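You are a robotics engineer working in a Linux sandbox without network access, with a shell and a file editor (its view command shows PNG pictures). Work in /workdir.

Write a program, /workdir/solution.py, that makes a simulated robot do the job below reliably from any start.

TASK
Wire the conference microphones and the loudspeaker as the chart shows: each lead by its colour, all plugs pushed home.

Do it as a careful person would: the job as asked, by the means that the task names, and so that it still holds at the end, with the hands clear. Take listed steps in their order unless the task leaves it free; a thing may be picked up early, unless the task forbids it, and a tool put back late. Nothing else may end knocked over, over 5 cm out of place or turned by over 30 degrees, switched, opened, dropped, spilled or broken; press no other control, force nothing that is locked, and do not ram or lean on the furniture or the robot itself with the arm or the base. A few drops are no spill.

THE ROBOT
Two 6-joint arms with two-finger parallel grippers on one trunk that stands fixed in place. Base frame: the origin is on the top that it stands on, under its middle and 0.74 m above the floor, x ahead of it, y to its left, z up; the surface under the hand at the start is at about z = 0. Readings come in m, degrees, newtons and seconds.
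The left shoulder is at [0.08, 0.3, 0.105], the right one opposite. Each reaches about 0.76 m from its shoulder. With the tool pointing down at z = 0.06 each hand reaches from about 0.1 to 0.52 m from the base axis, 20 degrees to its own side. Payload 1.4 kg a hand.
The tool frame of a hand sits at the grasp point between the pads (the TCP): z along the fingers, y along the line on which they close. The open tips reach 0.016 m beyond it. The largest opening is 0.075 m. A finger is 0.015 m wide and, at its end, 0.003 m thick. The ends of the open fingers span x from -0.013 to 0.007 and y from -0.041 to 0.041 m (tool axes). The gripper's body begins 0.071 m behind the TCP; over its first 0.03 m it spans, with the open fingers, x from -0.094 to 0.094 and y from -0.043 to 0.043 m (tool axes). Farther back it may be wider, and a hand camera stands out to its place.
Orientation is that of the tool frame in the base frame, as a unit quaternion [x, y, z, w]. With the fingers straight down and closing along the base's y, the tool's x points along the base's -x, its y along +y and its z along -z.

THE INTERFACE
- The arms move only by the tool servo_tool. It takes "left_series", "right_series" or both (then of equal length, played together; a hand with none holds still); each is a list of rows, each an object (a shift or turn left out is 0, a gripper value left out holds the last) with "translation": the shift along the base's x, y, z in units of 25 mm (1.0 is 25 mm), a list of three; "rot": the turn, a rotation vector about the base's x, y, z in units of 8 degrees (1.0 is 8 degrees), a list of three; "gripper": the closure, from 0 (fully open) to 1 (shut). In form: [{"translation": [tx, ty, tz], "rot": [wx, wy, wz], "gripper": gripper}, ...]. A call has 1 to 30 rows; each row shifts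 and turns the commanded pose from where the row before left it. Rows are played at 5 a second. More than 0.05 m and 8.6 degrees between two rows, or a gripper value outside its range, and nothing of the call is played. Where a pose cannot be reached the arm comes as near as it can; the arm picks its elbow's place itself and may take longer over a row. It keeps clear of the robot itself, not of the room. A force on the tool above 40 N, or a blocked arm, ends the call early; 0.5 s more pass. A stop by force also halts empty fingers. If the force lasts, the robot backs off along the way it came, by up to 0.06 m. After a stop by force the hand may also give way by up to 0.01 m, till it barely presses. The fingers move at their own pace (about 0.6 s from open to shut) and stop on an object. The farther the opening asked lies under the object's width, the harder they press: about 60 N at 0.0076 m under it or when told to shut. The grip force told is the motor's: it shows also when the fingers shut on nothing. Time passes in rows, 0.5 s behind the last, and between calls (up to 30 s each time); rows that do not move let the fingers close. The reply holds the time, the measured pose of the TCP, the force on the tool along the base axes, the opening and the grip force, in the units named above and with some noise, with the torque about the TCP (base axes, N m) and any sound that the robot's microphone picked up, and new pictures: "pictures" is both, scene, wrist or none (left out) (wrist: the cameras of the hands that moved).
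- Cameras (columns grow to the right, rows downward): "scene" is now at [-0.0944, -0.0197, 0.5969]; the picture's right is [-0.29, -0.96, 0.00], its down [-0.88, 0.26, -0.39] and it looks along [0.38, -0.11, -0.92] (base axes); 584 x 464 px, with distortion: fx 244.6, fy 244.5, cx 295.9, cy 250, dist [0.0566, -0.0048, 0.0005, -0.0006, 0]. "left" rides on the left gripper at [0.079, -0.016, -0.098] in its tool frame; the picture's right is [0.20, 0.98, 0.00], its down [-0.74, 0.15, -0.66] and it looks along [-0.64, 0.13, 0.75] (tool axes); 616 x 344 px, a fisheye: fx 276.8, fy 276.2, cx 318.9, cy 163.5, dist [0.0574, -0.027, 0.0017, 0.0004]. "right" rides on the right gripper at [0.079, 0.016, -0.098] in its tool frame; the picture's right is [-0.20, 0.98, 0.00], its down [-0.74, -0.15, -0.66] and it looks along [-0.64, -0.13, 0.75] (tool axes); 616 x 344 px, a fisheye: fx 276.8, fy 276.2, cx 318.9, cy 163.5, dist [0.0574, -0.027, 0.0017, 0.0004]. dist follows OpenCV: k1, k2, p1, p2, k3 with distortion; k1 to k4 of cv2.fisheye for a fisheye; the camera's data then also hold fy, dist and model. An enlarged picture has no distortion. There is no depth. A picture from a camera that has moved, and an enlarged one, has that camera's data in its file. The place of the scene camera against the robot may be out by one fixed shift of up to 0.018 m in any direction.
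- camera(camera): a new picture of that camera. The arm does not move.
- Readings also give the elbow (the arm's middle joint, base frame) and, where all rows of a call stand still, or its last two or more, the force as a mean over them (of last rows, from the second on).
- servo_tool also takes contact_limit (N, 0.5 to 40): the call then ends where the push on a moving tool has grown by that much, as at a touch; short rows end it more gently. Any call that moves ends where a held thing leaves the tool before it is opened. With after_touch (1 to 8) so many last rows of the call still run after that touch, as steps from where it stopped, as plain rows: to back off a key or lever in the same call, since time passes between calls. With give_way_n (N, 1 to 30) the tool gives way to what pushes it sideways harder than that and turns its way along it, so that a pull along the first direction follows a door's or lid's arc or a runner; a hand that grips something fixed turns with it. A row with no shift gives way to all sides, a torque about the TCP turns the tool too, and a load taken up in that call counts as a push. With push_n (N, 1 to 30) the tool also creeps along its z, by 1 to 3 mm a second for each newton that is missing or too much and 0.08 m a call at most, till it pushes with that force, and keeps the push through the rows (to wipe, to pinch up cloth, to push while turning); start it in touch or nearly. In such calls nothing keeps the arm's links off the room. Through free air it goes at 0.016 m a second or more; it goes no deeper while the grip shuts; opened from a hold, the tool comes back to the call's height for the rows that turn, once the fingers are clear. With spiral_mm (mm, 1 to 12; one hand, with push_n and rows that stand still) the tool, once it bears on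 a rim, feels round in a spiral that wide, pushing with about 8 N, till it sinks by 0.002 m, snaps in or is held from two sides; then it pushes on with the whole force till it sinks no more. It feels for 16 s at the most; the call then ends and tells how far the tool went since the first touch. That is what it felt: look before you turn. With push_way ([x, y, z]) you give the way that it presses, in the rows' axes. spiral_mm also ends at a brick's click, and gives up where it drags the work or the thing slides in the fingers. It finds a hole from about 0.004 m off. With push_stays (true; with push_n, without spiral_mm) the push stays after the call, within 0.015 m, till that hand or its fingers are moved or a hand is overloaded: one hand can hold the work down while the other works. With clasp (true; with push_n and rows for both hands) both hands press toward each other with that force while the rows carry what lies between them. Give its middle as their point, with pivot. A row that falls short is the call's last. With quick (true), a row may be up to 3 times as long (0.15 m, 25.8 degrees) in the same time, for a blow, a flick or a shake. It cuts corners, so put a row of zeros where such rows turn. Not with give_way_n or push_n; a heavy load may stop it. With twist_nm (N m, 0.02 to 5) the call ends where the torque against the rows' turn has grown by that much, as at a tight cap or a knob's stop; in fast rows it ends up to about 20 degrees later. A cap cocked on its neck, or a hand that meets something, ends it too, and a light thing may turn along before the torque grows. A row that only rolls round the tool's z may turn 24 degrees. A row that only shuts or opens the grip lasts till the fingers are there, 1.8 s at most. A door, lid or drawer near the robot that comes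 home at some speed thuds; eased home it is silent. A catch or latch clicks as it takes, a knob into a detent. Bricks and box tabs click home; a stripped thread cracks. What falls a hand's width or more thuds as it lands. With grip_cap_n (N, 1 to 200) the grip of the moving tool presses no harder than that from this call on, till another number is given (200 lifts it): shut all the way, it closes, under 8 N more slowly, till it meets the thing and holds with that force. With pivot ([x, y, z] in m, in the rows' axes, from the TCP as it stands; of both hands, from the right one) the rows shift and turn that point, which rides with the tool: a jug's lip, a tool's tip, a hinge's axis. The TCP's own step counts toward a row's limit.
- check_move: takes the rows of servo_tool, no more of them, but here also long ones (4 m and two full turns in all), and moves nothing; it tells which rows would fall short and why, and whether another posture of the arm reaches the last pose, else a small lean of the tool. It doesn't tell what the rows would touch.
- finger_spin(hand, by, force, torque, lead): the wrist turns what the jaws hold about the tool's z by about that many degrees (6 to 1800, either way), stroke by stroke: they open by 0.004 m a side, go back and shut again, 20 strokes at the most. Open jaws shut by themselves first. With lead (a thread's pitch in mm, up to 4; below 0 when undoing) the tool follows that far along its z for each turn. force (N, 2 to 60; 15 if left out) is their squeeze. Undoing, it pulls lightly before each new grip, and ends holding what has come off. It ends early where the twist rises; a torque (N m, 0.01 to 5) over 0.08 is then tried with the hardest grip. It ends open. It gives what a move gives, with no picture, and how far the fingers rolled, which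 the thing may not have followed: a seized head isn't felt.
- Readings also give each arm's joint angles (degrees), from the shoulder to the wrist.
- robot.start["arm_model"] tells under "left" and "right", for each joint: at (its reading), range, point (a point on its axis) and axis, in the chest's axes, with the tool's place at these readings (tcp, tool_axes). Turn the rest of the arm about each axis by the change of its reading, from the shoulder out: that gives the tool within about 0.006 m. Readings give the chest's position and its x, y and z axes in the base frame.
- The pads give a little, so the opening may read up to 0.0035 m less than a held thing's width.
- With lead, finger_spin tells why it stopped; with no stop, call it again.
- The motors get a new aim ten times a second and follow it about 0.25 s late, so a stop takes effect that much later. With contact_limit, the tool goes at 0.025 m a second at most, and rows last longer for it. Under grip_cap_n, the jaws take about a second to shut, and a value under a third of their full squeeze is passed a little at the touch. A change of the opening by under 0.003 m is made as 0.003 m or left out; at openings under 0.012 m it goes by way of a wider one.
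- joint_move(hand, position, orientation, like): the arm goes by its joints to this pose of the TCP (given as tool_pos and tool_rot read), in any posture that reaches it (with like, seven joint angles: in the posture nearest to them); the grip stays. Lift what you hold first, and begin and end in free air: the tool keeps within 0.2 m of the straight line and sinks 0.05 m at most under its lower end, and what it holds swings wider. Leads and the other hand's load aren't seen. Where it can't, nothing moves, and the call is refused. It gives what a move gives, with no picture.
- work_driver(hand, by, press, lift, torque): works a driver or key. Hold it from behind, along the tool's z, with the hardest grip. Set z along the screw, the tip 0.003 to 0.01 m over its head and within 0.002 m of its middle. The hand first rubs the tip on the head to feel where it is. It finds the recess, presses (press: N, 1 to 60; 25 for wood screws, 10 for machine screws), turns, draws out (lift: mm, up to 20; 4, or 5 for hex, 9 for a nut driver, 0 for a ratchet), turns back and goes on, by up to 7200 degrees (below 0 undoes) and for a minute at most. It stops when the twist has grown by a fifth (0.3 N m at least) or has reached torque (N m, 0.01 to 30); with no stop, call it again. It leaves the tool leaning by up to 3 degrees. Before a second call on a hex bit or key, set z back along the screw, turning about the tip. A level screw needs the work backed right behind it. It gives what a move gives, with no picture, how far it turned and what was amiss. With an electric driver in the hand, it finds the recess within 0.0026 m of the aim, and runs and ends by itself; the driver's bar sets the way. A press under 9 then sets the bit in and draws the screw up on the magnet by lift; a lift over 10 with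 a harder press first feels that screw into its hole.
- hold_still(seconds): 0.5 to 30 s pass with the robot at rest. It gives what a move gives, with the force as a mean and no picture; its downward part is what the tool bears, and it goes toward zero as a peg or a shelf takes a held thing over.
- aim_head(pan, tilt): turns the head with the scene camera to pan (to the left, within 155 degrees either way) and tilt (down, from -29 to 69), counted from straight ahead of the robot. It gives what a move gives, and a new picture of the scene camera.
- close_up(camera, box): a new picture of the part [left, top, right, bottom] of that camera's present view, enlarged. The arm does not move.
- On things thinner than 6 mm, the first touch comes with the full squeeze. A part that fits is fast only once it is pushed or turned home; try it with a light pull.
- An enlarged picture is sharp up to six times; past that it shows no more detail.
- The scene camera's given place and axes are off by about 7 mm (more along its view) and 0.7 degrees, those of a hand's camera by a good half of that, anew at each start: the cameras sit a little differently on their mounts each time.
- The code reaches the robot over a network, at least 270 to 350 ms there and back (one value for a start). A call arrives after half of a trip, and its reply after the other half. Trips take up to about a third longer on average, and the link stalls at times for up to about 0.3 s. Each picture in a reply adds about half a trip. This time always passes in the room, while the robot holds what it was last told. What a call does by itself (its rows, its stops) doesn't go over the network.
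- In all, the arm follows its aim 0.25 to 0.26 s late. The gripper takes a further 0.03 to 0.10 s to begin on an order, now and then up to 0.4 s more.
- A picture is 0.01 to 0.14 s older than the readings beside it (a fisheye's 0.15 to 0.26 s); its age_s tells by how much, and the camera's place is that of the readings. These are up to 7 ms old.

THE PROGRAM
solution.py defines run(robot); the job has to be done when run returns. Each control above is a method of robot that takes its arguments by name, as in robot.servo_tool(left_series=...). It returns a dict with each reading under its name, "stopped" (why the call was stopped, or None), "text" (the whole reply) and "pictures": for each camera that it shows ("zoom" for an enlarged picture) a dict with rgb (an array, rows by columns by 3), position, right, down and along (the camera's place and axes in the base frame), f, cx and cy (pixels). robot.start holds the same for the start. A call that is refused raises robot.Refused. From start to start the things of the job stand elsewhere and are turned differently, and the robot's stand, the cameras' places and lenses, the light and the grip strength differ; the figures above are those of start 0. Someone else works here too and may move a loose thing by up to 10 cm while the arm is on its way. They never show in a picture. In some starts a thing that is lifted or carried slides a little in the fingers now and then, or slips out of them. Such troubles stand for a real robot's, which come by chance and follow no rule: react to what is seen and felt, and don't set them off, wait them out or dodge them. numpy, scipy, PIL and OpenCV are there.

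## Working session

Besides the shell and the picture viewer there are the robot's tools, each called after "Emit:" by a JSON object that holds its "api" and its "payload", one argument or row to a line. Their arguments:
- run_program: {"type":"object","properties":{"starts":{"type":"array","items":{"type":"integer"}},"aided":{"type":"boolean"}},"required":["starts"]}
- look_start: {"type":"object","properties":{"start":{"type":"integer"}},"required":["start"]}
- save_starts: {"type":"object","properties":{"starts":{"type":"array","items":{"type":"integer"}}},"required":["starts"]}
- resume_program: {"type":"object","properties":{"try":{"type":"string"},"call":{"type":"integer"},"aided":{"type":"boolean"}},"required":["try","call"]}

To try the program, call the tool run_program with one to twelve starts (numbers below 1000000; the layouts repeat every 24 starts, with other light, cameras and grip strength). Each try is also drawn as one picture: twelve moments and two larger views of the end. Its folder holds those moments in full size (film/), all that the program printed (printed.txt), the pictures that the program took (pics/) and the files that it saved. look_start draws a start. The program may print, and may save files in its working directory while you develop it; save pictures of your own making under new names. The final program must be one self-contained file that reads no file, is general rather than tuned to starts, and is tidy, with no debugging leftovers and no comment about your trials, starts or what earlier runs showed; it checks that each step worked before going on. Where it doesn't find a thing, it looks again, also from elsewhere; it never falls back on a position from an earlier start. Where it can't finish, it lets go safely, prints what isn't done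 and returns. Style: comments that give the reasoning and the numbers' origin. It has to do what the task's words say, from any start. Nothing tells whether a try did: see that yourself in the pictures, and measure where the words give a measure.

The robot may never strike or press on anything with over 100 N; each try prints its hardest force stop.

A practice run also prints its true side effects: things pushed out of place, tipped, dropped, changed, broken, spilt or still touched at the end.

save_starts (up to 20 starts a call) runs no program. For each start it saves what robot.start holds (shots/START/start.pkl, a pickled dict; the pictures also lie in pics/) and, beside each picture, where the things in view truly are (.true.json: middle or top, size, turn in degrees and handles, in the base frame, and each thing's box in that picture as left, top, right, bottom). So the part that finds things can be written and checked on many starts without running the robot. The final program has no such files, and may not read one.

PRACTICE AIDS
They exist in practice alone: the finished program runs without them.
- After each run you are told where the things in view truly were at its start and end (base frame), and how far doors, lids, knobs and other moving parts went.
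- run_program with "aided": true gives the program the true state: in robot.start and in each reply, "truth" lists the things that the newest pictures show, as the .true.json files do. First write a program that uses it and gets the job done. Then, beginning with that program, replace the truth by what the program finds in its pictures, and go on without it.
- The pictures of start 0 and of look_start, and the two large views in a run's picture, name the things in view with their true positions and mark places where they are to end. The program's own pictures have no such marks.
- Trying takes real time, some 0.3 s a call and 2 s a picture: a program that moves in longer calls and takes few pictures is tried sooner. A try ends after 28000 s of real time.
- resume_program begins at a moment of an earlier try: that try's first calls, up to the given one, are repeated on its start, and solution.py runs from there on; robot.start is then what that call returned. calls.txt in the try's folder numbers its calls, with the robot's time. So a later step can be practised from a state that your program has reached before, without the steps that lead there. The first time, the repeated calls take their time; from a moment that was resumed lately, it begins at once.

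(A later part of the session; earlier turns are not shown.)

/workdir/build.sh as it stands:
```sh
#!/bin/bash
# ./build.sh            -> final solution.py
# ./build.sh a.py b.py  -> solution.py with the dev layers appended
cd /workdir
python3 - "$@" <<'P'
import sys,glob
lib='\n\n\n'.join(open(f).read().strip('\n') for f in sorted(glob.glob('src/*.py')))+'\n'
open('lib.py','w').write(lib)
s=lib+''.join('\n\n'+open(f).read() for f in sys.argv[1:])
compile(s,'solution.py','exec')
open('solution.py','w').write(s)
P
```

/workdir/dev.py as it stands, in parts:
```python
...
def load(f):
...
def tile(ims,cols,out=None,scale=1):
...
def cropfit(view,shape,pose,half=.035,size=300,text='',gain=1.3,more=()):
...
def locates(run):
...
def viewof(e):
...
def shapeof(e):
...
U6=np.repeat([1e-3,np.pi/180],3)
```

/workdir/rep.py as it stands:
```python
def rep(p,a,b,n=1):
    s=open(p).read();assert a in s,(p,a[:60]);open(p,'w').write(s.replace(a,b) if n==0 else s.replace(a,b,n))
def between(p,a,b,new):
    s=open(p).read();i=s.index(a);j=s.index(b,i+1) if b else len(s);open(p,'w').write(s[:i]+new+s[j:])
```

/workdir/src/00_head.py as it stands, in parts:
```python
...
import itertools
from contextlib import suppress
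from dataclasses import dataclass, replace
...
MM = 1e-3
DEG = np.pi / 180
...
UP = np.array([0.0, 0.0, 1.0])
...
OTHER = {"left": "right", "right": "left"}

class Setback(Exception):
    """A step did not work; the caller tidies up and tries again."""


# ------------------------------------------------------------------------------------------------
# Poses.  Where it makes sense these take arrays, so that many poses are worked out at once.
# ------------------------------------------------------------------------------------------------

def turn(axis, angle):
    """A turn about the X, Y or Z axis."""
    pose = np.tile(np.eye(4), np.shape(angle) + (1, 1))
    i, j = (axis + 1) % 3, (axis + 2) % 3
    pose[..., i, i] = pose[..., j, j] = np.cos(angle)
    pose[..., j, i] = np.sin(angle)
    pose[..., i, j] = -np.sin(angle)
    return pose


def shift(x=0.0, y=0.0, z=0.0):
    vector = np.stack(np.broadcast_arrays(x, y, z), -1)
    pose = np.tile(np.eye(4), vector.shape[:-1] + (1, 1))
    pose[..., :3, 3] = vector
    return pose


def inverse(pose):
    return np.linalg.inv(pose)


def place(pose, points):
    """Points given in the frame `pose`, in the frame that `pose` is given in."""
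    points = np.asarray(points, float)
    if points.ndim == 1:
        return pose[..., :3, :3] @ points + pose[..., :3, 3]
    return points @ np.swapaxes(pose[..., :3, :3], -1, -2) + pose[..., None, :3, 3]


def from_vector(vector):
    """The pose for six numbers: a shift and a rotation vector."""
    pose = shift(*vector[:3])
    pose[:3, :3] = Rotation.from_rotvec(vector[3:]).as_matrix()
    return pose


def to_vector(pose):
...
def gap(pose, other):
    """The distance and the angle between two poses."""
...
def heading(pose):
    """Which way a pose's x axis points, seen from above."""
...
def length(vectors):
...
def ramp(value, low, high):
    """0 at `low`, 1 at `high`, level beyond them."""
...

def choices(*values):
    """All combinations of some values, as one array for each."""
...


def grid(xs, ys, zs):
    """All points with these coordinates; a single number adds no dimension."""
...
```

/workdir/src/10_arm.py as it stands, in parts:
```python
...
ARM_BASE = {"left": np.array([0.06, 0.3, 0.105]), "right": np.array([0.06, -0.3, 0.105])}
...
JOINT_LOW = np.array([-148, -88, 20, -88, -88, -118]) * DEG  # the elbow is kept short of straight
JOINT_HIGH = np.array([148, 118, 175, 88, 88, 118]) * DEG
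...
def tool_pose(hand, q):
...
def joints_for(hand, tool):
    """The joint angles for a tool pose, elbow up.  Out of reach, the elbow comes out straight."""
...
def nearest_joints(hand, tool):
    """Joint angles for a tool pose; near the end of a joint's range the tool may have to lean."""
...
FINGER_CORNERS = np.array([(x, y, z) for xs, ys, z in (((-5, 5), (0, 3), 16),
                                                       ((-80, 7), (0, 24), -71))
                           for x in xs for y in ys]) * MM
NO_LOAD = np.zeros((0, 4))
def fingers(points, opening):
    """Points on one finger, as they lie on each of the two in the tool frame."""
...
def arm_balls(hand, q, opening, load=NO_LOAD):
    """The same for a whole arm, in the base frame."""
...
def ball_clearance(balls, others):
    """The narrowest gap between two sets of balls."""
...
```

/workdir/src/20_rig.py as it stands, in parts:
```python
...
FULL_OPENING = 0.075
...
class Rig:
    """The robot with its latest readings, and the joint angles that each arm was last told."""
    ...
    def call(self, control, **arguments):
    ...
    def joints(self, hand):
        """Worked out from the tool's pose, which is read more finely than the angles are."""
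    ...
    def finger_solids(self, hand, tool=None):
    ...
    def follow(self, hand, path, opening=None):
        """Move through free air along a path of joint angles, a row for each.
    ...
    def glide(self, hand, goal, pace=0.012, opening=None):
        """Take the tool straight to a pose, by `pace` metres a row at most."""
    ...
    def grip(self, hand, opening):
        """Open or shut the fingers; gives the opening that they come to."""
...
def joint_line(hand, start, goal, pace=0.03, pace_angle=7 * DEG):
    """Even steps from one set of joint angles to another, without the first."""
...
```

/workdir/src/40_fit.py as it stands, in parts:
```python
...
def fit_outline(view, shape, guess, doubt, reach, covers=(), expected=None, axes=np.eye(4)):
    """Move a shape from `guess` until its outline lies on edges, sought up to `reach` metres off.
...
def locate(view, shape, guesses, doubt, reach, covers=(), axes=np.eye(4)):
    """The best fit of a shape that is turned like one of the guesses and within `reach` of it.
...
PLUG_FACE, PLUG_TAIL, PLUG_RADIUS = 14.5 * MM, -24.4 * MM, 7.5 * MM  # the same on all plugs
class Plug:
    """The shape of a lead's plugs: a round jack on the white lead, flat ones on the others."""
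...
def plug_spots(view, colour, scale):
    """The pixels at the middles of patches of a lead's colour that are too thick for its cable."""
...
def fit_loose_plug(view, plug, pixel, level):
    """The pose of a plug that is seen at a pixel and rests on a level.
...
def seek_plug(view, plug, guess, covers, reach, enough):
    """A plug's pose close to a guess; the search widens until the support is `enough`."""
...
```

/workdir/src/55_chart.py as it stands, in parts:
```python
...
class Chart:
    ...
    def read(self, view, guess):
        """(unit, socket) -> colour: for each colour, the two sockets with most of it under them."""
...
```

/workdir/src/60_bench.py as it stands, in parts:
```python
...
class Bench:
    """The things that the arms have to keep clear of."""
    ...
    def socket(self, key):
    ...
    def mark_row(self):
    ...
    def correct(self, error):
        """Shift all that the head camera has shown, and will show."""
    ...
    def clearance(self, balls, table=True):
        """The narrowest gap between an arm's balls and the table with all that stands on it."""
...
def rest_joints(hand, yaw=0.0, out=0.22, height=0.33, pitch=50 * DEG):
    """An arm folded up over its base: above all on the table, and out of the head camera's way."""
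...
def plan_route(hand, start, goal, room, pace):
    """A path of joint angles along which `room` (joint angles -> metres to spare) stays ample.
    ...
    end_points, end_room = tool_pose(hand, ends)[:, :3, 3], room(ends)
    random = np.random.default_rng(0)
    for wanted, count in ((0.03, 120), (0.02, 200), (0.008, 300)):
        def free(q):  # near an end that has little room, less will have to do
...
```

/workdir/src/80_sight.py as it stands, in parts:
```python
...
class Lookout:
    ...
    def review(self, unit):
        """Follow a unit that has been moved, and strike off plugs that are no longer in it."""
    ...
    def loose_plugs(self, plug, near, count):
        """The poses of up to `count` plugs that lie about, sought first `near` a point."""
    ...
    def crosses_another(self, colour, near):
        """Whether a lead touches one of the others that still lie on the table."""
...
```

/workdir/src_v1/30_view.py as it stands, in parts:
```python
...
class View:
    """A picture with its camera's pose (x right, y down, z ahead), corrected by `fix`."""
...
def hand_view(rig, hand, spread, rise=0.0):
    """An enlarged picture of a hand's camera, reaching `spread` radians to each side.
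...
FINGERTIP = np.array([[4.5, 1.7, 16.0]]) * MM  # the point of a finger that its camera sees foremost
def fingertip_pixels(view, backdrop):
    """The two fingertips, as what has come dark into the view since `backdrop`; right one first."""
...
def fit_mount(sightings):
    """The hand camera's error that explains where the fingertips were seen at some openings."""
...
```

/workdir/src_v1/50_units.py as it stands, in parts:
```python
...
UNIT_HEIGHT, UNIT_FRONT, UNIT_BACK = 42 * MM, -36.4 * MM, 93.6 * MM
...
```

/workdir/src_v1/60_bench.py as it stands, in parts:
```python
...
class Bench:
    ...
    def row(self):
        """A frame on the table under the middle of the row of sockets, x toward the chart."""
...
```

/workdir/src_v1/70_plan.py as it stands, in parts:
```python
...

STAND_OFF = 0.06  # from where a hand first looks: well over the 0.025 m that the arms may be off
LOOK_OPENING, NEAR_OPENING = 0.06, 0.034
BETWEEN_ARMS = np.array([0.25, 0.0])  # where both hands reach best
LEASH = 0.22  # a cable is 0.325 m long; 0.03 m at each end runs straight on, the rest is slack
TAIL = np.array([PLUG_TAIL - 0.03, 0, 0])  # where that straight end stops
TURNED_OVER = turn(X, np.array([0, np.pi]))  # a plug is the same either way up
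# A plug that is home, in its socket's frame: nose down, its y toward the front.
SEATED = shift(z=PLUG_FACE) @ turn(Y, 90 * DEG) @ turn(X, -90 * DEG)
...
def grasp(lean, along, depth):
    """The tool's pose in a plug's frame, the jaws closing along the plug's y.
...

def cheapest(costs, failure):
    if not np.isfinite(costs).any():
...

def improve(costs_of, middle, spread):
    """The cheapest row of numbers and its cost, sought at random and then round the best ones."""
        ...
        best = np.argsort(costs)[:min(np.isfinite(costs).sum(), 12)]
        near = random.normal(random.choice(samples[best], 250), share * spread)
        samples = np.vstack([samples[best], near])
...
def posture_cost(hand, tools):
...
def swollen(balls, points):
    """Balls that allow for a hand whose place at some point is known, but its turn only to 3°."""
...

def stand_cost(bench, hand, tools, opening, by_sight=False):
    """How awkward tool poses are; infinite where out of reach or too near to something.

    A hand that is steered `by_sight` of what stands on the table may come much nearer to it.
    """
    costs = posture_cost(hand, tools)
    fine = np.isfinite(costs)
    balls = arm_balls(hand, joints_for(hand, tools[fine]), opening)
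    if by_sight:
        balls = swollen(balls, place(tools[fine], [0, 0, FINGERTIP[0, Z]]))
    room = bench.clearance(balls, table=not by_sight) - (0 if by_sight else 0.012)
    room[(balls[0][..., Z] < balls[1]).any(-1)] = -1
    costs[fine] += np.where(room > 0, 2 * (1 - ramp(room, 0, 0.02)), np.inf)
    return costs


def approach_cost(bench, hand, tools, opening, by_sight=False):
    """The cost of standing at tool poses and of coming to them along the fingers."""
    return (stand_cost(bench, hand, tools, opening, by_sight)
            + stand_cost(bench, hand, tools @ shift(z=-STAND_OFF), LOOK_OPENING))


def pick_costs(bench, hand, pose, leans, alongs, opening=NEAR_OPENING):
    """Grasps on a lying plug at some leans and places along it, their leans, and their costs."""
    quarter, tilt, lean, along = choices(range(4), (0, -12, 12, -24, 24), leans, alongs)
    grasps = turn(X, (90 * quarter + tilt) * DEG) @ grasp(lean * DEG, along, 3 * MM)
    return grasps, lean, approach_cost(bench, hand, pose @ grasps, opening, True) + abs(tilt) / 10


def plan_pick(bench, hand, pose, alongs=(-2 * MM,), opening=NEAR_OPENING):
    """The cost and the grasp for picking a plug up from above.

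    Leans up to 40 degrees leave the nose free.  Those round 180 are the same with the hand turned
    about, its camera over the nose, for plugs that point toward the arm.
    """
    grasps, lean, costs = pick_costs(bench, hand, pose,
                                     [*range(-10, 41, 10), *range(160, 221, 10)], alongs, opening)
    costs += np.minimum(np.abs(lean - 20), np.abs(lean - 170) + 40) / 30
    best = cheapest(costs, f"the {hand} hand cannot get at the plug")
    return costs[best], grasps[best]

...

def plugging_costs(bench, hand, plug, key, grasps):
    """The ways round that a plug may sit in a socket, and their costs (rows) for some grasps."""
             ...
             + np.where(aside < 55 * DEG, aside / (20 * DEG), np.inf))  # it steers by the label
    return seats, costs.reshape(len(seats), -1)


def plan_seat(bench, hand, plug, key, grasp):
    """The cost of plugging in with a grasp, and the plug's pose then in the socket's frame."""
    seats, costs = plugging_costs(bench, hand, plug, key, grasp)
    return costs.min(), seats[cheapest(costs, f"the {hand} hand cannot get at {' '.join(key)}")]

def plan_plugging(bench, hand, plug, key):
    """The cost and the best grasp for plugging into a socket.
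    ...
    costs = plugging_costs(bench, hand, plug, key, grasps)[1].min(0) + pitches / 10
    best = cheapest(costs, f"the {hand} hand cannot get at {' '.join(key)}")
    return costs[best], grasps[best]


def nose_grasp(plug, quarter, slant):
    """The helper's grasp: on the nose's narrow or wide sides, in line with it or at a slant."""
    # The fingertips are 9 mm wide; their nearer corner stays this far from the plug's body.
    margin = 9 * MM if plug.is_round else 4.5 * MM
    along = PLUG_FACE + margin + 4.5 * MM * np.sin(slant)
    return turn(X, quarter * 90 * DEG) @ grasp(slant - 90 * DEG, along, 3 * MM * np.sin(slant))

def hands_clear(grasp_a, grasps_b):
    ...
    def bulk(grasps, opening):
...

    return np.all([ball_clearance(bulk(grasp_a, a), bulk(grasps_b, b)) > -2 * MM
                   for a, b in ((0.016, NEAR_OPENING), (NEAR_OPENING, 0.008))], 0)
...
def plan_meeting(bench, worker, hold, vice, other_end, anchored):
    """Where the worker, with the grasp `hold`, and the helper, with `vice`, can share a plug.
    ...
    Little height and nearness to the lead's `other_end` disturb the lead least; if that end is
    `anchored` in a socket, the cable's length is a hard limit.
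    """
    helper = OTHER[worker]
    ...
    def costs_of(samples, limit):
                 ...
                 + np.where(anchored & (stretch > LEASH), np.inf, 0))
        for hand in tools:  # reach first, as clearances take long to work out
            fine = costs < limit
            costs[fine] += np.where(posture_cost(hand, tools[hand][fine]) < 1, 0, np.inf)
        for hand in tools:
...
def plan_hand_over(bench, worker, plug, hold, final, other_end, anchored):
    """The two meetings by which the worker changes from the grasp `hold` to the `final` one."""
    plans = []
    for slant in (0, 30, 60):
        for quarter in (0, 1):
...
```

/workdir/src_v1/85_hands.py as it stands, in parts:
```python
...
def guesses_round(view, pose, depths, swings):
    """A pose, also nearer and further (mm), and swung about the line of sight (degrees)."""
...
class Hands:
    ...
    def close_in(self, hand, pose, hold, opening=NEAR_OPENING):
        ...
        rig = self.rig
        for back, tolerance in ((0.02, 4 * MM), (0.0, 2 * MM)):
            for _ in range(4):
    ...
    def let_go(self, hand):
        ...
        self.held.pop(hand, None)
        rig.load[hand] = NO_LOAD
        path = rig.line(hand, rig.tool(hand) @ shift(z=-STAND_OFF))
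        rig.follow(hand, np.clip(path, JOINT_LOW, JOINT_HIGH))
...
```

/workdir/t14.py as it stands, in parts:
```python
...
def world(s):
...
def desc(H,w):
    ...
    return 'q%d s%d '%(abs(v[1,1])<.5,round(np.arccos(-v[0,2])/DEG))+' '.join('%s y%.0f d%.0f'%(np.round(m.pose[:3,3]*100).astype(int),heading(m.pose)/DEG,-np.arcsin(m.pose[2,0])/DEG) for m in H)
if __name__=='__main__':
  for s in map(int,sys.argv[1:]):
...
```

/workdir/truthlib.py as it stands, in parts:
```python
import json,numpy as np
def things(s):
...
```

```bash
cd /workdir && grep -l "pop" runs/026*/notes.txt; python3 - <<'E'
from rep import *
p='src/70_plan.py'
between(p,'STAND_OFF =','BETWEEN_ARMS','''# From where a hand first looks, in its tool frame: the arms may be 0.03 m off, and against each
# other 0.045 m.  The shift to the camera's side keeps the goal near the middle of the picture.
STAND_OFF = shift(0.02, 0, -0.062)
LOOK_OPENING, NEAR_OPENING = 0.06, 0.034
''')
between(p,'def choices(','def cheapest(','')
rep(p,'''    random = np.random.default_rng(0)
    samples = random.normal(''','''    samples = RANDOM.normal(''')
rep(p,"near = random.normal(random.choice(","near = RANDOM.normal(RANDOM.choice(")
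between(p,'def stand_cost(','def plugging_costs(','''def stand_cost(bench, hand, tools, opening, by_sight=False):
    """How awkward tool poses are; infinite where out of reach or too near to something.

    A hand that is steered `by_sight` of what stands on the table may come much nearer to it.  If
    need be, a fingertip may slide down a casing's side.
    """
    costs = posture_cost(hand, tools)
    fine = np.isfinite(costs)
    balls = arm_balls(hand, joints_for(hand, tools[fine]), opening)
    if by_sight:
        balls = swollen(balls, place(tools[fine], [0, 0, FINGERTIP[0, Z]]))
    room = bench.clearance(balls, table=not by_sight) - (0 if by_sight else 0.015)
    room[(balls[0][..., Z] < balls[1]).any(-1)] = -1
    costs[fine] += np.interp(room / MM, [-3, 3, 20], [8, 1.5, 0], left=np.inf)
    return costs


def approach_cost(bench, hand, tools, opening, by_sight=False):
    """The cost of standing at tool poses and of coming to them along the fingers."""
    return (stand_cost(bench, hand, tools, opening, by_sight)
            + stand_cost(bench, hand, tools @ STAND_OFF, LOOK_OPENING))


@dataclass
class Pick:
    cost: float
    grasp: np.ndarray = None
    opening: float = NEAR_OPENING
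    part: str = "body"


def plan_pick(bench, hand, plug, pose, key, whim=0.0):
    """The best way for a hand to pick up a plug that is meant for a socket.

    It is best taken by the body.  A flat plug is then passed on, and leans round 20 degrees leave
    its nose free for that; those round 170 are the same with the hand turned about.  A round plug
    goes in as it is picked up, which takes a lean of about 140.  Any other grip only serves to lay
    the plug down in a better way.  `whim` adds chance, so that a failed way is not tried for ever.
    """
    quarter, tilt, lean = choices(range(4), range(-24, 25, 12),
                                  [*range(-30, 61, 10), 126, 132, 138, 143, *range(150, 211, 10)])
    if plug.is_round:
        onward = plugging_costs(bench, hand, plug, key, grasp(np.unique(lean) * DEG, 0, 0)).min(0)
        onward = onward[np.unique(lean, return_inverse=True)[1]] + np.abs(lean - 132) / 20
    else:
        onward = (plan_plugging(bench, hand, plug, key)[0]
                  + np.minimum(np.abs(lean - 20), np.abs(lean - 165) + 30) / 20)
    picks = []
    for part, along, opening in (("body", -1, 34), ("body", -1, 25), ("boot", -20, 16)):
        depth = np.where(plug.is_round & (lean == 143), 2, 3.5)  # leaning so, it nears the table
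        grasps = turn(X, (90 * quarter + tilt) * DEG) @ grasp(lean * DEG, along * MM, depth * MM)
        costs = (approach_cost(bench, hand, pose @ grasps, opening * MM, True)
                 + np.minimum(onward if part == "body" else np.inf,
                              DETOUR + 3 * np.abs(np.sin(lean * DEG)))
                 + np.abs(tilt) / 10 + (34 - opening) / 6 + whim * RANDOM.random(len(lean)))
        picks.append(Pick(costs.min(), grasps[costs.argmin()], opening * MM, part))
    return min(picks, key=lambda pick: pick.cost)


''')
rep(p,"TAIL = np.array(","DETOUR = 14  # the cost of laying a plug down and picking it up again; an easy step costs 0 to 2\nTAIL = np.array(")
rep(p,'''    return seats, costs.reshape(len(seats), -1)
''','''    lean = np.arctan2(grasps[..., X, Z], -grasps[..., X, X])
    in_view = np.abs(lean - 135 * DEG) < 17 * DEG  # else the camera does not see into the socket
    return seats, costs.reshape(len(seats), -1) + np.where(in_view, 0, np.inf)
''')
rep(p,'''seats[cheapest(costs, f"the {hand} hand cannot get at {' '.join(key)}")]''','seats[costs.argmin()]')
rep(p,'''    best = cheapest(costs, f"the {hand} hand cannot get at {' '.join(key)}")
    return costs[best], grasps[best]
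''','''    return costs.min(), grasps[costs.argmin()]
''')
between(p,'def cheapest(','def improve(','')
rep(p,"bulk(grasps_b, b)) > -2 * MM","bulk(grasps_b, b)) > 1 * MM")
rep(p,'''    `anchored` in a socket, the cable's length is a hard limit.
''','''    `anchored` in a socket, the cable's length is a hard limit.  The cameras should look down, as
    the table is a plainer background than the room.
''')
rep(p,'''        for hand in tools:  # reach first, as clearances take long to work out
''','''        for hand in tools:  # reach first, as clearances take long to work out
            costs += 2 * ramp(tools[hand][:, Z, :3] @ LINE_OF_SIGHT, -0.1, 0.5)
''')
rep(p,"TURNED_OVER = turn(","LINE_OF_SIGHT = np.array([-0.57, 0, 0.82])  # from a hand's camera to its fingertips\nTURNED_OVER = turn(")
between(p,'    plans = []\n    for slant',None,'''    lowest, best = np.inf, None
    for slant, quarter in itertools.product((0, 30, 60), (0, 1)):
        cost = slant / 20 + quarter
        if cost + 2.5 < lowest:  # else it could not be much better
            vice = nose_grasp(quarter, slant * DEG)
            both = [plan_meeting(bench, worker, each, vice, other_end, anchored)
                    for each in (hold, final)]
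            cost += both[0].cost + both[1].cost
            if cost < lowest:
                lowest, best = cost, both
    if best is None:
        raise Setback("the hands cannot meet")
    return best


def plan_lay_down(bench, hand, plug, held, near, anchor):
    """The tool pose that lays a held plug down near a point, so that it is easy to take again."""
    corners = np.vstack([place(held, plug.corners), *fingers(FINGER_CORNERS, NEAR_OPENING)])
    again = turn(X, np.pi) @ grasp(143 * DEG, 0, 0) if plug.is_round else grasp(20 * DEG, 0, 0)

    def tools_for(samples):
        x, y, yaw, lean = samples.T
        tools = shift(x, y) @ turn(Z, yaw) @ turn(Y, np.pi - lean)
        return shift(z=3 * MM - place(tools, corners)[..., Z].min(-1)) @ tools

    def costs_of(samples, limit):
        tools = tools_for(samples)
        poses = tools @ held
        costs = (length((poses[:, :3, 3] - near)[:, :2]) / 0.03 + 5 * np.abs(poses[:, Z, X])
                 + posture_cost(hand, tools))
        if anchor is not None:
            costs += np.maximum(length(place(poses, TAIL) - anchor) - LEASH + 0.02, 0) / 0.004
        fine = costs < limit
        lying = shift(*poses[fine, :2, 3].T, PLUG_RADIUS) @ turn(Z, heading(poses[fine]))
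        room = bench.clearance((place(lying, [TAIL, -TAIL]), np.zeros(2)), table=False)
        costs[fine] += (approach_cost(bench, hand, shift(z=0.03) @ tools[fine], NEAR_OPENING)
                        + 4 * (1 - ramp(room, 0.01, 0.06)))
        for spring in (-25, 0, 25):  # its cable may turn it once it is let go
            tools = lying @ turn(Z, spring * DEG) @ again
            costs[fine] += np.minimum(approach_cost(bench, hand, tools, NEAR_OPENING, True), 6)
        return costs

    cost, best = improve(costs_of, np.r_[near[:2], 0, 0], np.r_[0.07, 0.07, 2, 25 * DEG])
    if cost == np.inf:
        raise Setback("there is no place to lay the plug down")
    return tools_for(best)
''')
rep('src/60_bench.py','''    random = np.random.default_rng(0)
''','')
rep('src/60_bench.py','random.','RANDOM.',0)
rep('src/00_head.py','''

class Setback''','''RANDOM = np.random.default_rng(0)


class Setback''')
open('src/85_hands.py','w').write('''# ------------------------------------------------------------------------------------------------
# Handling a plug
# ------------------------------------------------------------------------------------------------

# What the shut jaws read on each part, in mm: across the plug's y, across its z, and how far a
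# reading may be from that.  The pads give by about a millimetre.
FLAT_WIDTHS = {"body": (16.0, 14.1, 1.6), "nose": (10.5, 7.0, 1.6), "boot": (7.0, 7.0, 4.0)}
ROUND_WIDTHS = {"body": (13.5, 13.5, 1.8), "boot": (7.0, 7.0, 4.0)}


def turned_like(pose, other, angles=(0, 180)):
    """A plug's pose, rolled by that one of some angles which brings it nearest to another."""
    options = pose @ turn(X, np.array(angles) * DEG)
    return options[(options[:, :3, :3] * other[:3, :3]).sum((1, 2)).argmax()]


def squared(held, angles):
    """A plug's pose in the tool frame after the jaws have centred it and squared it up."""
    pitch = np.arctan2(-held[Z, X], held[X, X])
    return turned_like(shift(held[X, 3], 0, held[Z, 3]) @ turn(Y, pitch), held, angles)


class Hands:
    def __init__(self, rig, bench):
        self.rig, self.bench = rig, bench
        self.plug = None  # the shape that is being handled
        self.anchor = None  # where its cable is fast, if the other end is in
        self.held = {}  # hand -> the plug's pose in its tool frame
        self.mismatch = dict.fromkeys(HANDS, np.zeros(3))  # how far off a hand finds the other

    # -- moving ----------------------------------------------------------------------------------

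    def fold(self, hand):
        """Lift a hand from where it starts and fold the arm, before anything is known of the room."""
        rig = self.rig
        tool, q = rig.tool(hand), rig.joints(hand)
        out = length(tool[:2, 3] - ARM_BASE[hand][:2])
        stops = [q, rest_joints(hand, q[0], out, min(tool[Z, 3] + 0.06, 0.3), 12 * DEG),
                 rest_joints(hand, q[0], out, 0.3, 40 * DEG), rest_joints(hand)]
        rig.follow(hand, np.vstack([joint_line(hand, a, b) for a, b in zip(stops, stops[1:])]))

    def calibrate(self, hand):
        """Find how the camera sits on a hand, against one background after another."""
        rig = self.rig
        for pitch, yaw in ((58, 0), (72, 0), (50, 0), (85, 0), (65, 20), (65, -20)):
            posture = rest_joints(hand, yaw * DEG, 0.24, 0.37, pitch * DEG)
            rig.follow(hand, joint_line(hand, rig.joints(hand), posture), FULL_OPENING)
            backdrop = hand_view(rig, hand, 0.27, 0.07)
            sightings = []
            for opening in (0.04, 0.012):
                opening = rig.grip(hand, opening)
                view = hand_view(rig, hand, 0.27, 0.07)
                sightings.append((view, rig.tool(hand), opening, fingertip_pixels(view, backdrop)))
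            rig.grip(hand, FULL_OPENING)
            fix = None if any(s[-1] is None for s in sightings) else fit_mount(sightings)
            if fix is not None:
                rig.mount[hand] = fix @ rig.mount[hand]
                rig.follow(hand, joint_line(hand, rig.joints(hand), rest_joints(hand)))
                return
        raise Setback(f"the {hand} camera does not show its fingertips")

    def travel(self, hand, goal, opening=None):
        """Go to joint angles by a free way; with a plug, slowly and within its cable's reach."""
        rig = self.rig

        def room(q):
            balls = rig.balls(hand, q)
            gaps = [self.bench.clearance(balls), ball_clearance(balls, rig.balls(OTHER[hand]))]
            if hand in self.held and self.anchor is not None:
                tail = place(tool_pose(hand, q) @ self.held[hand], TAIL)
                gaps.append(LEASH + 0.04 - length(tail - self.anchor))
            return np.min(gaps, 0)

        if np.abs(goal - rig.joints(hand)).max() > 1.5 * DEG:
            pace = 0.015 if hand in self.held else 0.03
            rig.follow(hand, plan_route(hand, rig.joints(hand), goal, room, pace), opening)

    def stand_off(self, hand, tool):
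        self.travel(hand, nearest_joints(hand, tool @ STAND_OFF), LOOK_OPENING)

    def rest(self, hand):
        self.travel(hand, rest_joints(hand))

    def shake_free(self, hand):
        """Lift a held plug by its lead's whole length, so that a lead across it slides off."""
        q = self.rig.joints(hand)
        self.travel(hand, np.r_[rest_joints(hand, q[0], 0.27, 0.42, 70 * DEG)[:5], q[5]])

    # -- gripping --------------------------------------------------------------------------------

    def look_at_plug(self, hand, guess, reach=0.012, enough=0.5):
        """The plug's pose as a hand's camera sees it, when it may be `reach` from a guess."""
        view = hand_view(self.rig, hand, 0.3 + 5 * reach, 0.15)
        fit = seek_plug(view, self.plug, guess, self.rig.finger_solids(hand), reach, enough)
        if fit.support < 0.45:
            raise Setback(f"the {hand} camera does not show the {self.plug.colour} plug")
        return fit.pose

    def close_in(self, hand, pose, hold, opening=NEAR_OPENING):
        """Steer the open jaws round the plug, looking again after each move."""
        rig = self.rig
        for back, tolerance in ((0.02, 0.11 * opening), (0.0, 2 * MM)):
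            for _ in range(4):
                rig.glide(hand, pose @ hold @ shift(z=-back), opening=opening)
                pose = self.look_at_plug(hand, pose)
                distance, angle = gap(*(tool @ shift(z=FINGERTIP[0, Z]) for tool in
                                        (rig.tool(hand), pose @ hold @ shift(z=-back))))
                if distance < tolerance and angle < 5 * DEG:
                    break
                tolerance *= 1.25
            if distance > tolerance:
                raise Setback(f"the {hand} hand does not get to the plug")
        return pose

    def take(self, hand, pose, part):
        """Shut the jaws on a part of the plug; their opening shows which way round it is."""
        rig = self.rig
        held = inverse(rig.tool(hand)) @ pose
        width = rig.grip(hand, 0.0) / MM
        *widths, leeway = (ROUND_WIDTHS if self.plug.is_round else FLAT_WIDTHS)[part]
        off = np.abs(width - np.array(widths))
        if off.min() > leeway:
            raise Setback(f"the {hand} hand shut on {width:.1f} mm, not on a plug's {part}")
        self.hold(hand, squared(held, [90 * k for k in range(4) if off[k % 2] == off.min()]))

    def hold(self, hand, held):
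        self.held[hand] = held
        axis = place(held, grid(np.linspace(-0.03, self.plug.tip - 0.005, 7), 0, 0))
        self.rig.load[hand] = np.c_[axis, np.full(len(axis), PLUG_RADIUS)]

    def check_hold(self, hand, view):
        """Follow a plug that has slid in the jaws: along the pads, or turning between them.

        Its own cable, or a glint, can draw a fit aside, so the pose from the time of the grip is
        kept unless another one fits clearly better.
        """
        tool, covers = self.rig.tool(hand), self.rig.finger_solids(hand)
        pose = tool @ self.held[hand]
        fit = fit_outline(view, self.plug, pose, (0.01, 0.1, 0.01, 0.01, 0.01, 0.01), 0, covers,
                          axes=tool)
        if fit.support < 0.85:
            pads = tool @ shift(z=0.01)
            turned = pads @ turn(Y, np.array([0, -15, 15, -30, 30]) * DEG) @ inverse(pads) @ pose
            slid = locate(view, self.plug, turned, (2, 0.1, 2, 0.01, 2, 0.01), 0.009, covers, tool)
            if slid.support > max(fit.support + 0.1, 0.6):
                fit = slid
                self.hold(hand, inverse(tool) @ slid.pose)
        if fit.support < 0.3:
            raise Setback(f"the {self.plug.colour} plug is no longer in place in the fingers")

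    def let_go(self, hand, opening=NEAR_OPENING):
        """Open the jaws and draw them straight back."""
        rig = self.rig
        if rig.opening(hand) < opening - 10 * MM:
            rig.grip(hand, opening)
        self.held.pop(hand, None)
        rig.load[hand] = NO_LOAD
        path = joints_for(hand, rig.tool(hand) @ shift(z=np.linspace(-0.01, -0.06, 6)))
        rig.follow(hand, np.clip(path, JOINT_LOW, JOINT_HIGH))

    def lay_down(self, hand, near):
        tool = plan_lay_down(self.bench, hand, self.plug, self.held[hand], near, self.anchor)
        self.travel(hand, nearest_joints(hand, shift(z=0.03) @ tool))
        self.rig.glide(hand, tool, 0.005)
        self.let_go(hand)

    def pick(self, hand, pose, pick, plan):
        """Pick up a plug.  If from close by it proves to lie otherwise, `plan` makes a new pick."""
        rig = self.rig
        for _ in range(3):
            self.stand_off(hand, pose @ pick.grasp)
            seen = self.look_at_plug(hand, pose, 0.035, 0.8)
            if gap(seen, pose)[1] < 16 * DEG:
                break
            pose = shift(*(pose - seen)[:3, 3]) @ seen
            pose[Z, 3] -= min(place(pose, self.plug.corners)[:, Z].min(), 0)
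            pick = plan(hand, pose)
        seen = self.close_in(hand, seen, pick.grasp, pick.opening)
        self.take(hand, seen, pick.part)
        if gap(seen, pose)[0] < 0.035:  # else somebody has moved it
            self.bench.correct((seen - pose)[:3, 3] * [0.3, 0.3, 0])
        rig.glide(hand, shift(z=0.05) @ rig.tool(hand))
        return pick.part

    def pass_to(self, taker, meeting, part):
        rig, giver = self.rig, OTHER[taker]
        self.held[giver] = turned_like(self.held[giver], inverse(meeting.grasps[giver]))
        self.travel(giver, nearest_joints(giver, meeting.pose @ inverse(self.held[giver])))
        for last_try in (False, True):
            pose = rig.tool(giver) @ self.held[giver]
            guess = shift(*self.mismatch[taker]) @ pose
            self.stand_off(taker, guess @ meeting.grasps[taker])
            self.plug.jaws = rig.finger_solids(giver, inverse(self.held[giver]))
            try:
                seen = self.look_at_plug(taker, guess, 0.035)
                seen = self.close_in(taker, seen, meeting.grasps[taker])
                self.take(taker, seen, part)
                break
            except Setback:
                if last_try or rig.opening(giver) < 2 * MM:
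                    raise
            finally:
                self.plug.jaws = ()
            self.let_go(taker)
            self.check_hold(giver, hand_view(rig, giver, 0.45, 0.15))
        error = 0.8 * (seen - pose)[:3, 3]
        self.mismatch = {taker: error, giver: -error}
        self.let_go(giver)
''')
open('src/87_plugging.py','w').write('''# ------------------------------------------------------------------------------------------------
# Plugging in
# ------------------------------------------------------------------------------------------------

# The tip comes down a little behind the hole, leaning so that its front corner is lowest, and is
# then drawn toward the robot till it drops in.  (Pushed the other way, the leaning hand would wedge
# it against the plate.)  The nose's chamfer takes care of some 2.5 mm to either side.
TOUCH_DOWN, TILT = 3.5, -4


class Plugging:
    """One plug's way into a socket.  Places are those of its tip in the socket's frame, in mm."""

    def __init__(self, hands, hand, key):
        self.hands, self.rig, self.plug = hands, hands.rig, hands.plug
        self.hand, self.key = hand, key
        self.unit = replace(hands.bench.units[key[0]])  # as this hand sees it, with its arm's errors
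        self.cost, self.seat = plan_seat(hands.bench, hand, self.plug, key, inverse(hands.held[hand]))
        self.home = (PLUG_FACE - self.plug.tip) / MM
        self.snaps = None  # those that had been heard before this plug touched its socket

    def tool_for(self, x, y, z, tilt=0):
        return (self.unit.socket(self.key[1]) @ shift(x * MM, y * MM, z * MM) @ turn(Y, tilt * DEG)
                @ shift(z=-self.home * MM) @ self.seat @ inverse(self.hands.held[self.hand]))

    def point(self):
        return place(self.hands.held[self.hand], [self.plug.tip, 0, 0])

    def tip(self):
        frame = inverse(self.unit.socket(self.key[1])) @ self.rig.tool(self.hand)
        return place(frame, self.point()) / MM

    def look(self, first=False):
        """Where the tip is, from one picture that shows both the plug and the unit."""
        rig, hand, unit = self.rig, self.hand, self.unit
        view = hand_view(rig, hand, 0.45, 0.15)
        self.hands.check_hold(hand, view)
        pose = rig.tool(hand) @ self.hands.held[hand]
        covers = rig.finger_solids(hand) + [place(pose, self.plug.body), place(pose, self.plug.nose)]
        guesses = (guesses_round(view, unit.pose, range(-36, 37, 12), (0, -5, 5)) if first
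                   else guesses_round(view, unit.pose, (0, -7, 7)))
        fit = locate(view, unit, guesses, (20, 20, 20, 4, 4, 4), 0.04 if first else 0.015, covers)
        if fit.support < 0.45:
            raise Setback(f"the {hand} camera does not show {unit.name}")
        unit.pose = fit.pose
        return self.tip()

    def stroke(self, *stops):
        """Move through stops: (row, x, y, z, tilt, newtons toward the back, newtons upward)."""
        rows, *columns = np.array(stops).T
        x, y, z, tilt, *forces = (np.interp(np.arange(rows[-1]) + 1, rows, each) for each in columns)
        self.rig.stroke(self.hand, self.tool_for(x, y, z, tilt), self.point(),
                        np.transpose(forces) @ self.unit.pose[:3, [X, Z]].T)

    def press(self, force):
        self.rig.press(self.hand, self.point(), -force * self.unit.pose[:3, Z])

    def aim(self, aside):
        """Hover over the socket.  Coming from `aside` wipes a cable that lies there off it."""
        with suppress(Setback):
            self.rig.glide(self.hand, self.tool_for(-4, aside, 15), 0.008)
        self.rig.glide(self.hand, self.tool_for(TOUCH_DOWN, 0, 10, TILT), 0.008)
        for _ in range(5):
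            if np.all(np.abs(self.look() - (TOUCH_DOWN, 0, 6)) < (2.5, 1.5, 6)):
                break
            self.rig.glide(self.hand, self.tool_for(TOUCH_DOWN, 0, 5, TILT), 0.008)

    def enter(self, y):
        """Feel for the hole along a line, and push the plug in till it snaps."""
        self.snaps = self.rig.snaps
        # Metal on the plate has a friction of nearly 1, so the pull is as strong as the push.
        with suppress(Setback):
            self.stroke((0, TOUCH_DOWN, y, self.tip()[Z], TILT, 0, 0), (4, TOUCH_DOWN, y, 0, TILT, 0, 0),
                        (6, TOUCH_DOWN, y, -1, TILT, -1, -3), (20, -8, y, -2, TILT, -3, -3),
                        (28, -2, y, -6, 0, 0, -5))
        x, y, z = self.look()
        if z > -2:
            return
        if z > self.home + 12:
            with suppress(Setback):
                self.stroke((0, x, y, z, 0, 0, -5), (10, x, y, self.home + 4, 0, 0, -5))
        # Push fits take up to 24 N, and the joints' friction swallows up to 8.  The robot takes an
        # arm for blocked if its command runs ahead by much more than 3 N in one call.
        for force in range(8, 36, 3):
            if self.rig.snaps == self.snaps:
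                self.press(force)

    def is_home(self):
        self.press(0)
        return self.rig.snaps > self.snaps

    def withdraw(self):
        """Pull straight out, more gently than would lift the unit."""
        x, y, z = self.tip()
        if z < 0:
            self.stroke((0, x, y, z, 0, 0, 2), (10, x, y, 0, 0, 0, 2), (14, x, y, 12, 0, 0, 0))
        else:
            self.rig.glide(self.hand, self.tool_for(x, y, 12), 0.004)

    def run(self, side):
        """Put the plug in and push it home; its cable is to be kept to one `side` (1: the left)."""
        hands = self.hands
        hands.travel(self.hand, nearest_joints(self.hand, self.tool_for(-50, 30 * side, 42)))
        self.look(first=True)
        for aside, y in ((45, 0), (30, 0), (-30, 1.5), (0, -1.5)):
            self.aim(aside * side)
            with suppress(Setback):
                self.enter(y)
            if self.is_home():
                hands.bench.plugged[self.key] = self.plug.colour
                return hands.let_go(self.hand)
            with suppress(Setback):
                self.withdraw()
            if self.look()[Z] < -2:  # carrying it off would drag the unit along
                self.press(3)
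                hands.let_go(self.hand)
                break
        raise Setback(f"the {self.plug.colour} plug does not snap into {' '.join(self.key)}")
''')
open('src/90_job.py','w').write('''# ------------------------------------------------------------------------------------------------
# The job
# ------------------------------------------------------------------------------------------------

TRIES = 8  # for each plug; after half of them the other plugs get their turn first


def persist(step, *arguments):
    """Try a step up to three times."""
    for _ in range(2):
        with suppress(Setback):
            return step(*arguments)
    return step(*arguments)


class Job:
    def __init__(self, robot):
        self.rig, self.bench = Rig(robot), Bench()
        self.lookout, self.hands = Lookout(self.rig, self.bench), Hands(self.rig, self.bench)
        self.wiring = {}  # (unit, socket) -> colour
        self.tries = Counter()  # by (unit, socket)

    def prepare(self):
        for hand in HANDS:
            persist(self.hands.fold, hand)
        for hand in HANDS:
            persist(self.hands.calibrate, hand)
        persist(self.lookout.find_units)
        self.wiring = persist(self.lookout.read_chart)

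    def partner(self, key):
        """The socket at the other end of a socket's lead."""
        return next(other for other, colour in self.wiring.items()
                    if colour == self.wiring[key] and other != key)

    def missing(self):
        """The sockets that still lack their plugs, in the order in which to do them.

        The middle leads come first, which clears the table where the hands meet.  The round plugs
        come last, as they may have to be laid down on a free table.
        """
        def rank(key):
            own, other = (length(self.bench.socket(each)[:2, 3] - BETWEEN_ARMS)
                          for each in (key, self.partner(key)))
            return self.tries[key] // (TRIES // 2), Plug(self.wiring[key]).is_round, own + other, own

        return sorted((key for key in self.wiring if key not in self.bench.plugged), key=rank)

    def work(self):
        while True:
            for unit in self.bench.units.values():
                self.lookout.review(unit)
            keys = [key for key in self.missing() if self.tries[key] < TRIES]
            if not keys:
                return
            try:
                self.connect(keys[0])
            except Setback as setback:
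                print(f"{' '.join(keys[0])}: {setback}")
            self.tries[keys[0]] += 1
            persist(self.clear_hands, keys[0])

    def before(self, key):
        """A point on the table in front of a lead's sockets."""
        middle = (self.bench.socket(key) + self.bench.socket(self.partner(key)))[:3, 3] / 2
        return middle - 0.12 * self.bench.row[:3, X] - UP * (UNIT_HEIGHT - PLUG_RADIUS)

    def connect(self, key):
        """Bring a plug into a socket, or at least lay it down better than it was."""
        bench, hands, other = self.bench, self.hands, self.partner(key)
        plug = hands.plug = Plug(self.wiring[key])
        anchored = other in bench.plugged
        hands.anchor = place(bench.socket(other) @ SEATED, TAIL) if anchored else None
        crossed = not anchored and self.lookout.crosses_another(
            plug.colour, self.before(key) - 0.07 * bench.row[:3, X])
        poses = self.lookout.loose_plugs(plug, self.before(key), 2 - anchored)
        if not poses:
            raise Setback(f"no loose {plug.colour} plug is in sight")
        toward_other = (bench.socket(other) - bench.socket(key))[:3, 3]
        whim = min(self.tries[key], 4)

        def plan(hand, pose):
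            pick = plan_pick(bench, hand, plug, pose, key, whim)
            if pick.cost == np.inf:
                raise Setback(f"the {hand} hand cannot get at the {plug.colour} plug")
            return pick

        # Of two plugs, that on the socket's side is the better one: the lead then needs no twist.
        options = [(hand, pose, plan_pick(bench, hand, plug, pose, key, whim))
                   for hand in HANDS for pose in poses]
        costs = [pick.cost + 400 * pose[:3, 3] @ toward_other + whim * RANDOM.random()
                 for _, pose, pick in options]
        if min(costs) == np.inf:
            raise Setback(f"neither hand can get at the {plug.colour} plug")
        worker, pose, pick = options[np.argmin(costs)]
        part = hands.pick(worker, pose, pick, plan)
        if crossed:
            hands.shake_free(worker)
        cost, final = plan_plugging(bench, worker, plug, key)
        if part == "body" and not plug.is_round and cost < Plugging(hands, worker, key).cost:
            other_end = hands.anchor if anchored else np.mean(poses, 0)[:3, 3]
            meetings = plan_hand_over(bench, worker, inverse(hands.held[worker]), final, other_end,
                                      anchored)
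            hands.pass_to(OTHER[worker], meetings[0], "nose")
            hands.pass_to(worker, meetings[1], "body")
            hands.rest(OTHER[worker])
        plugging = Plugging(hands, worker, key)
        if part == "body" and plugging.cost < np.inf:
            side = np.sign(toward_other @ bench.row[:3, Y])
            plugging.run(-side if anchored else side)

    def clear_hands(self, key):
        """Lay down what is still held, and fold the arms."""
        rig, hands = self.rig, self.hands
        holding = [hand for hand in hands.held if rig.opening(hand) > 2 * MM][:1]
        for hand in sorted(HANDS, key=lambda hand: hand in holding):
            if hand in holding:
                with suppress(Setback):
                    hands.lay_down(hand, self.before(key))
            if hand in hands.engaged:
                hands.let_go(hand)
            hands.rest(hand)


def run(robot):
    job = Job(robot)
    try:
        job.prepare()
        job.work()
    except Setback as setback:
        print(f"Cannot go on: {setback}")
    if not job.wiring:
        print("Not done: no lead is plugged in")
    for key in job.missing():
        print(f"Not done: the {job.wiring[key]} lead is not in {' '.join(key)}")
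''')
p='src/85_hands.py'
rep(p,'''        self.mismatch = dict''','''        self.engaged = set()  # the hands whose fingers are round the plug, open or shut
        self.mismatch = dict''')
rep(p,'''        for back, tolerance in (''','''        self.engaged.add(hand)
        for back, tolerance in (''')
rep(p,'''        rig.load[hand] = NO_LOAD
''','''        self.engaged.discard(hand)
        rig.load[hand] = NO_LOAD
''')
rep('src/00_head.py','from contextlib','from collections import Counter\nfrom contextlib')
E
./build.sh && python3 -c "import lib"
```

```text
runs/026_start7/notes.txt
```

```bash
cd /workdir && python3 - <<'E'
from rep import *
p='src/70_plan.py'
rep(p,"def nose_grasp(plug, quarter, slant):","def nose_grasp(quarter, slant):")
between(p,"    # The fingertips are 9 mm wide;","    return turn(X, quarter","""    # The fingertips are 9 mm wide; their nearer corner stays half of that from the plug's body.
    along = PLUG_FACE + 4.5 * MM * (1 + np.sin(slant))
""")
rep(p,'''        onward = plugging_costs(bench, hand, plug, key, grasp(np.unique(lean) * DEG, 0, 0)).min(0)
        onward = onward[np.unique(lean, return_inverse=True)[1]] + np.abs(lean - 132) / 20
''','''        leans, which = np.unique(lean, return_inverse=True)
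        _, costs = plugging_costs(bench, hand, plug, key, grasp(leans * DEG, 0, 0))
        onward = costs.min(0)[which] + np.abs(lean - 132) / 20
''')
rep('t14.py',"    PL={c:","    b.mark_row()\n    PL={c:")
between('t14.py',"if __name__",None,'''def gd(g): return 'lean %d'%round(np.arctan2(g[0,2],-g[0,0])/DEG%360)
if __name__=='__main__':
  for s in map(int,sys.argv[1:]):
    b,PL=world(s)
    for c in W:
        pl=Plug(c);P=sorted(PL[c],key=lambda p:p[1,3]*(1 if c in('white','red') else -1))
        for i,key in enumerate(W[c]):
            out=[];t=time.time()
            K={h:plan_pick(b,h,pl,P[i],key) for h in HANDS};h=min(K,key=lambda h:K[h].cost);k=K[h]
            out.append('%s %.1f %s %s'%(h[0],k.cost,gd(k.grasp),k.part))
            try:
                if k.cost>DETOUR:
                    T=plan_lay_down(b,h,pl,inverse(k.grasp),place((b.socket(W[c][0])+b.socket(W[c][1]))/2,[-.12,0,-.035]),None);Q=T@inverse(k.grasp)
                    Q=shift(*Q[:2,3],.0075)@turn(Z,heading(Q));k2=plan_pick(b,h,pl,Q,key)
                    out.append('%s h%d lay %s h%d -> %.1f %s'%(P[i][:2,3]*100,heading(P[i])/DEG,Q[:2,3]*100,heading(Q)/DEG,k2.cost,gd(k2.grasp)))
                elif c!='white':
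                    c1,fin=plan_plugging(b,h,pl,key)
                    H=plan_hand_over(b,h,k.grasp,fin,place(b.socket(W[c][0])@SEATED,TAIL) if i else P[1][:3,3],i==1)
                    out.append('%.1f %s %.1f %.1f %s sight %s'%(c1,gd(fin),H[0].cost,H[1].cost,desc(H,h),np.array([(m.pose@m.grasps[t])[2,:3]@LINE_OF_SIGHT for m,t in zip(H,(OTHER[h],h))])))
            except Setback as e: out.append(str(e))
            print(s,c[0],i,' | '.join(out),'%.1fs'%(time.time()-t))
''')
E
./build.sh; python3 t14.py 0 7 20 23
```

```text
0 w 0 l 14.5 lean 0 body | [32.7 15.8] h-12 lay [31.5 18.9] h49 -> 0.3 lean 138 1.1s
0 w 1 l 14.0 lean 0 body 0.1sTraceback (most recent call last):
  File "/workdir/t14.py", line 42, in <module>
    H=plan_hand_over(b,h,k.grasp,fin,place(b.socket(W[c][0])@SEATED,TAIL) if i else P[1][:3,3],i==1)
TypeError: plan_hand_over() missing 1 required positional argument: 'anchored'
```

```bash
cd /workdir && cat > t24.py <<'E'
from t14 import *
ims=[]
def eul(f): return '%.2f(%d,%d,%d z%d)'%(f.support,*(Rotation.from_matrix(f.pose[:3,:3]).as_euler('ZYX',degrees=True)),f.pose[2,3]*1e3)
for s in (1,2,5,7,9,10):
    LL=locates('026_start%d/'%s)
    L=[e for e in LL if e['camera']=='scene' and e['n']>60]
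    n=L[0]['n'];e=max([e for e in L if e['n']==n],key=lambda e:e['support'])
    v=viewof(e);pl=shapeof(e);t=time.time()
    F=[fit_loose_plug(v,pl,p,0) for p in plug_spots(v,pl.colour,1000)]
    f=min(F,key=lambda f:gap(f.pose,e['pose'])[0])
    print(s,'%.1fs'%(time.time()-t),[eul(x) for x in F]);ims.append(cropfit(v,pl,f.pose,.035,250,eul(f)))
    H=[h for h in LL if h['n']>n and h['camera']!='scene'][:1]
    for h in H:
        v=viewof(h);t=time.time();g=seek_plug(v,pl,f.pose,h['covers'],.035,.8)
        print('   hand',h['n'],'%.2f'%h['support'],eul(g),'%.1fs'%(time.time()-t));ims.append(cropfit(v,pl,g.pose,.035,250,eul(g)))
for r,n in (('026_start6/',92),('026_start23/',37)):
    h=[e for e in locates(r) if e['n']==n][0];v=viewof(h);pl=shapeof(h);t=time.time();g=seek_plug(v,pl,h['guesses'][0],h['covers'],.035,.5)
    print(r,eul(g),to_vector(inverse(h['guesses'][0])@g.pose)/U6,time.time()-t);ims.append(cropfit(v,pl,g.pose,.035,250,eul(g)))
tile(ims,6,'v/a.png')
b,PL=world(1);v=View(load('runs/005_start1/pics/002_zoom.png'));t=time.time()
print(Chart(list(b.units.values())).read(v,b.row@CHART_FOOT@shift(z=.2)),time.time()-t)
E
python3 t24.py
```

```text
1 1.2s ['0.92(177,80,85 z27)', '0.93(83,2,0 z7)']
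2 2.2s ['0.81(-173,86,9 z27)', '0.58(-13,32,4 z14)', '0.94(177,24,36 z10)']
   hand 78 0.48 0.70(175,25,32 z23) 0.7s
5 1.4s ['0.93(177,79,-85 z27)', '0.84(-137,1,-1 z7)']
   hand 91 0.89 0.89(-131,15,0 z10) 0.2s
7 5.9s ['0.64(-6,54,-8 z23)', '0.43(-125,28,-45 z16)', '0.47(-151,16,-50 z16)', '0.47(-144,25,-48 z16)', '0.46(-103,47,-25 z23)', '0.90(-94,8,1 z7)', '0.76(-58,33,-38 z16)', '0.42(-20,46,32 z23)', '0.88(-139,-21,32 z10)']
   hand 80 0.43 0.60(-99,13,1 z5) 0.5s
9 1.5s ['0.83(-177,69,0 z22)', '0.94(164,33,57 z16)']
   hand 83 0.44 0.94(168,35,62 z28) 0.2s
10 0.8s ['0.80(176,-1,2 z7)', '0.92(102,1,-2 z7)']
026_start6/ 0.63(104,2,1 z101) [-26.8 -17.8 -13.7   3.5  13.6   2.5] 1.169787883758545
026_start23/ 0.80(-101,-18,20 z158) [ 6.9 -5.5 43.4  1.9  7.2  0. ] 0.20065903663635254Traceback (most recent call last):
  File "/workdir/t24.py", line 21, in <module>
    print(Chart(list(b.units.values())).read(v,b.row@CHART_FOOT@shift(z=.2)),time.time()-t)
          ~~~~~~~~~~~~~~~~~~~~~~~~~~~~~~~~~~^^^^^^^^^^^^^^^^^^^^^^^^^^^^^^^^
  File "/workdir/lib.py", line 980, in read
    raise Setback("the chart's lines cannot be told apart")
lib.Setback: the chart's lines cannot be told apart
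```

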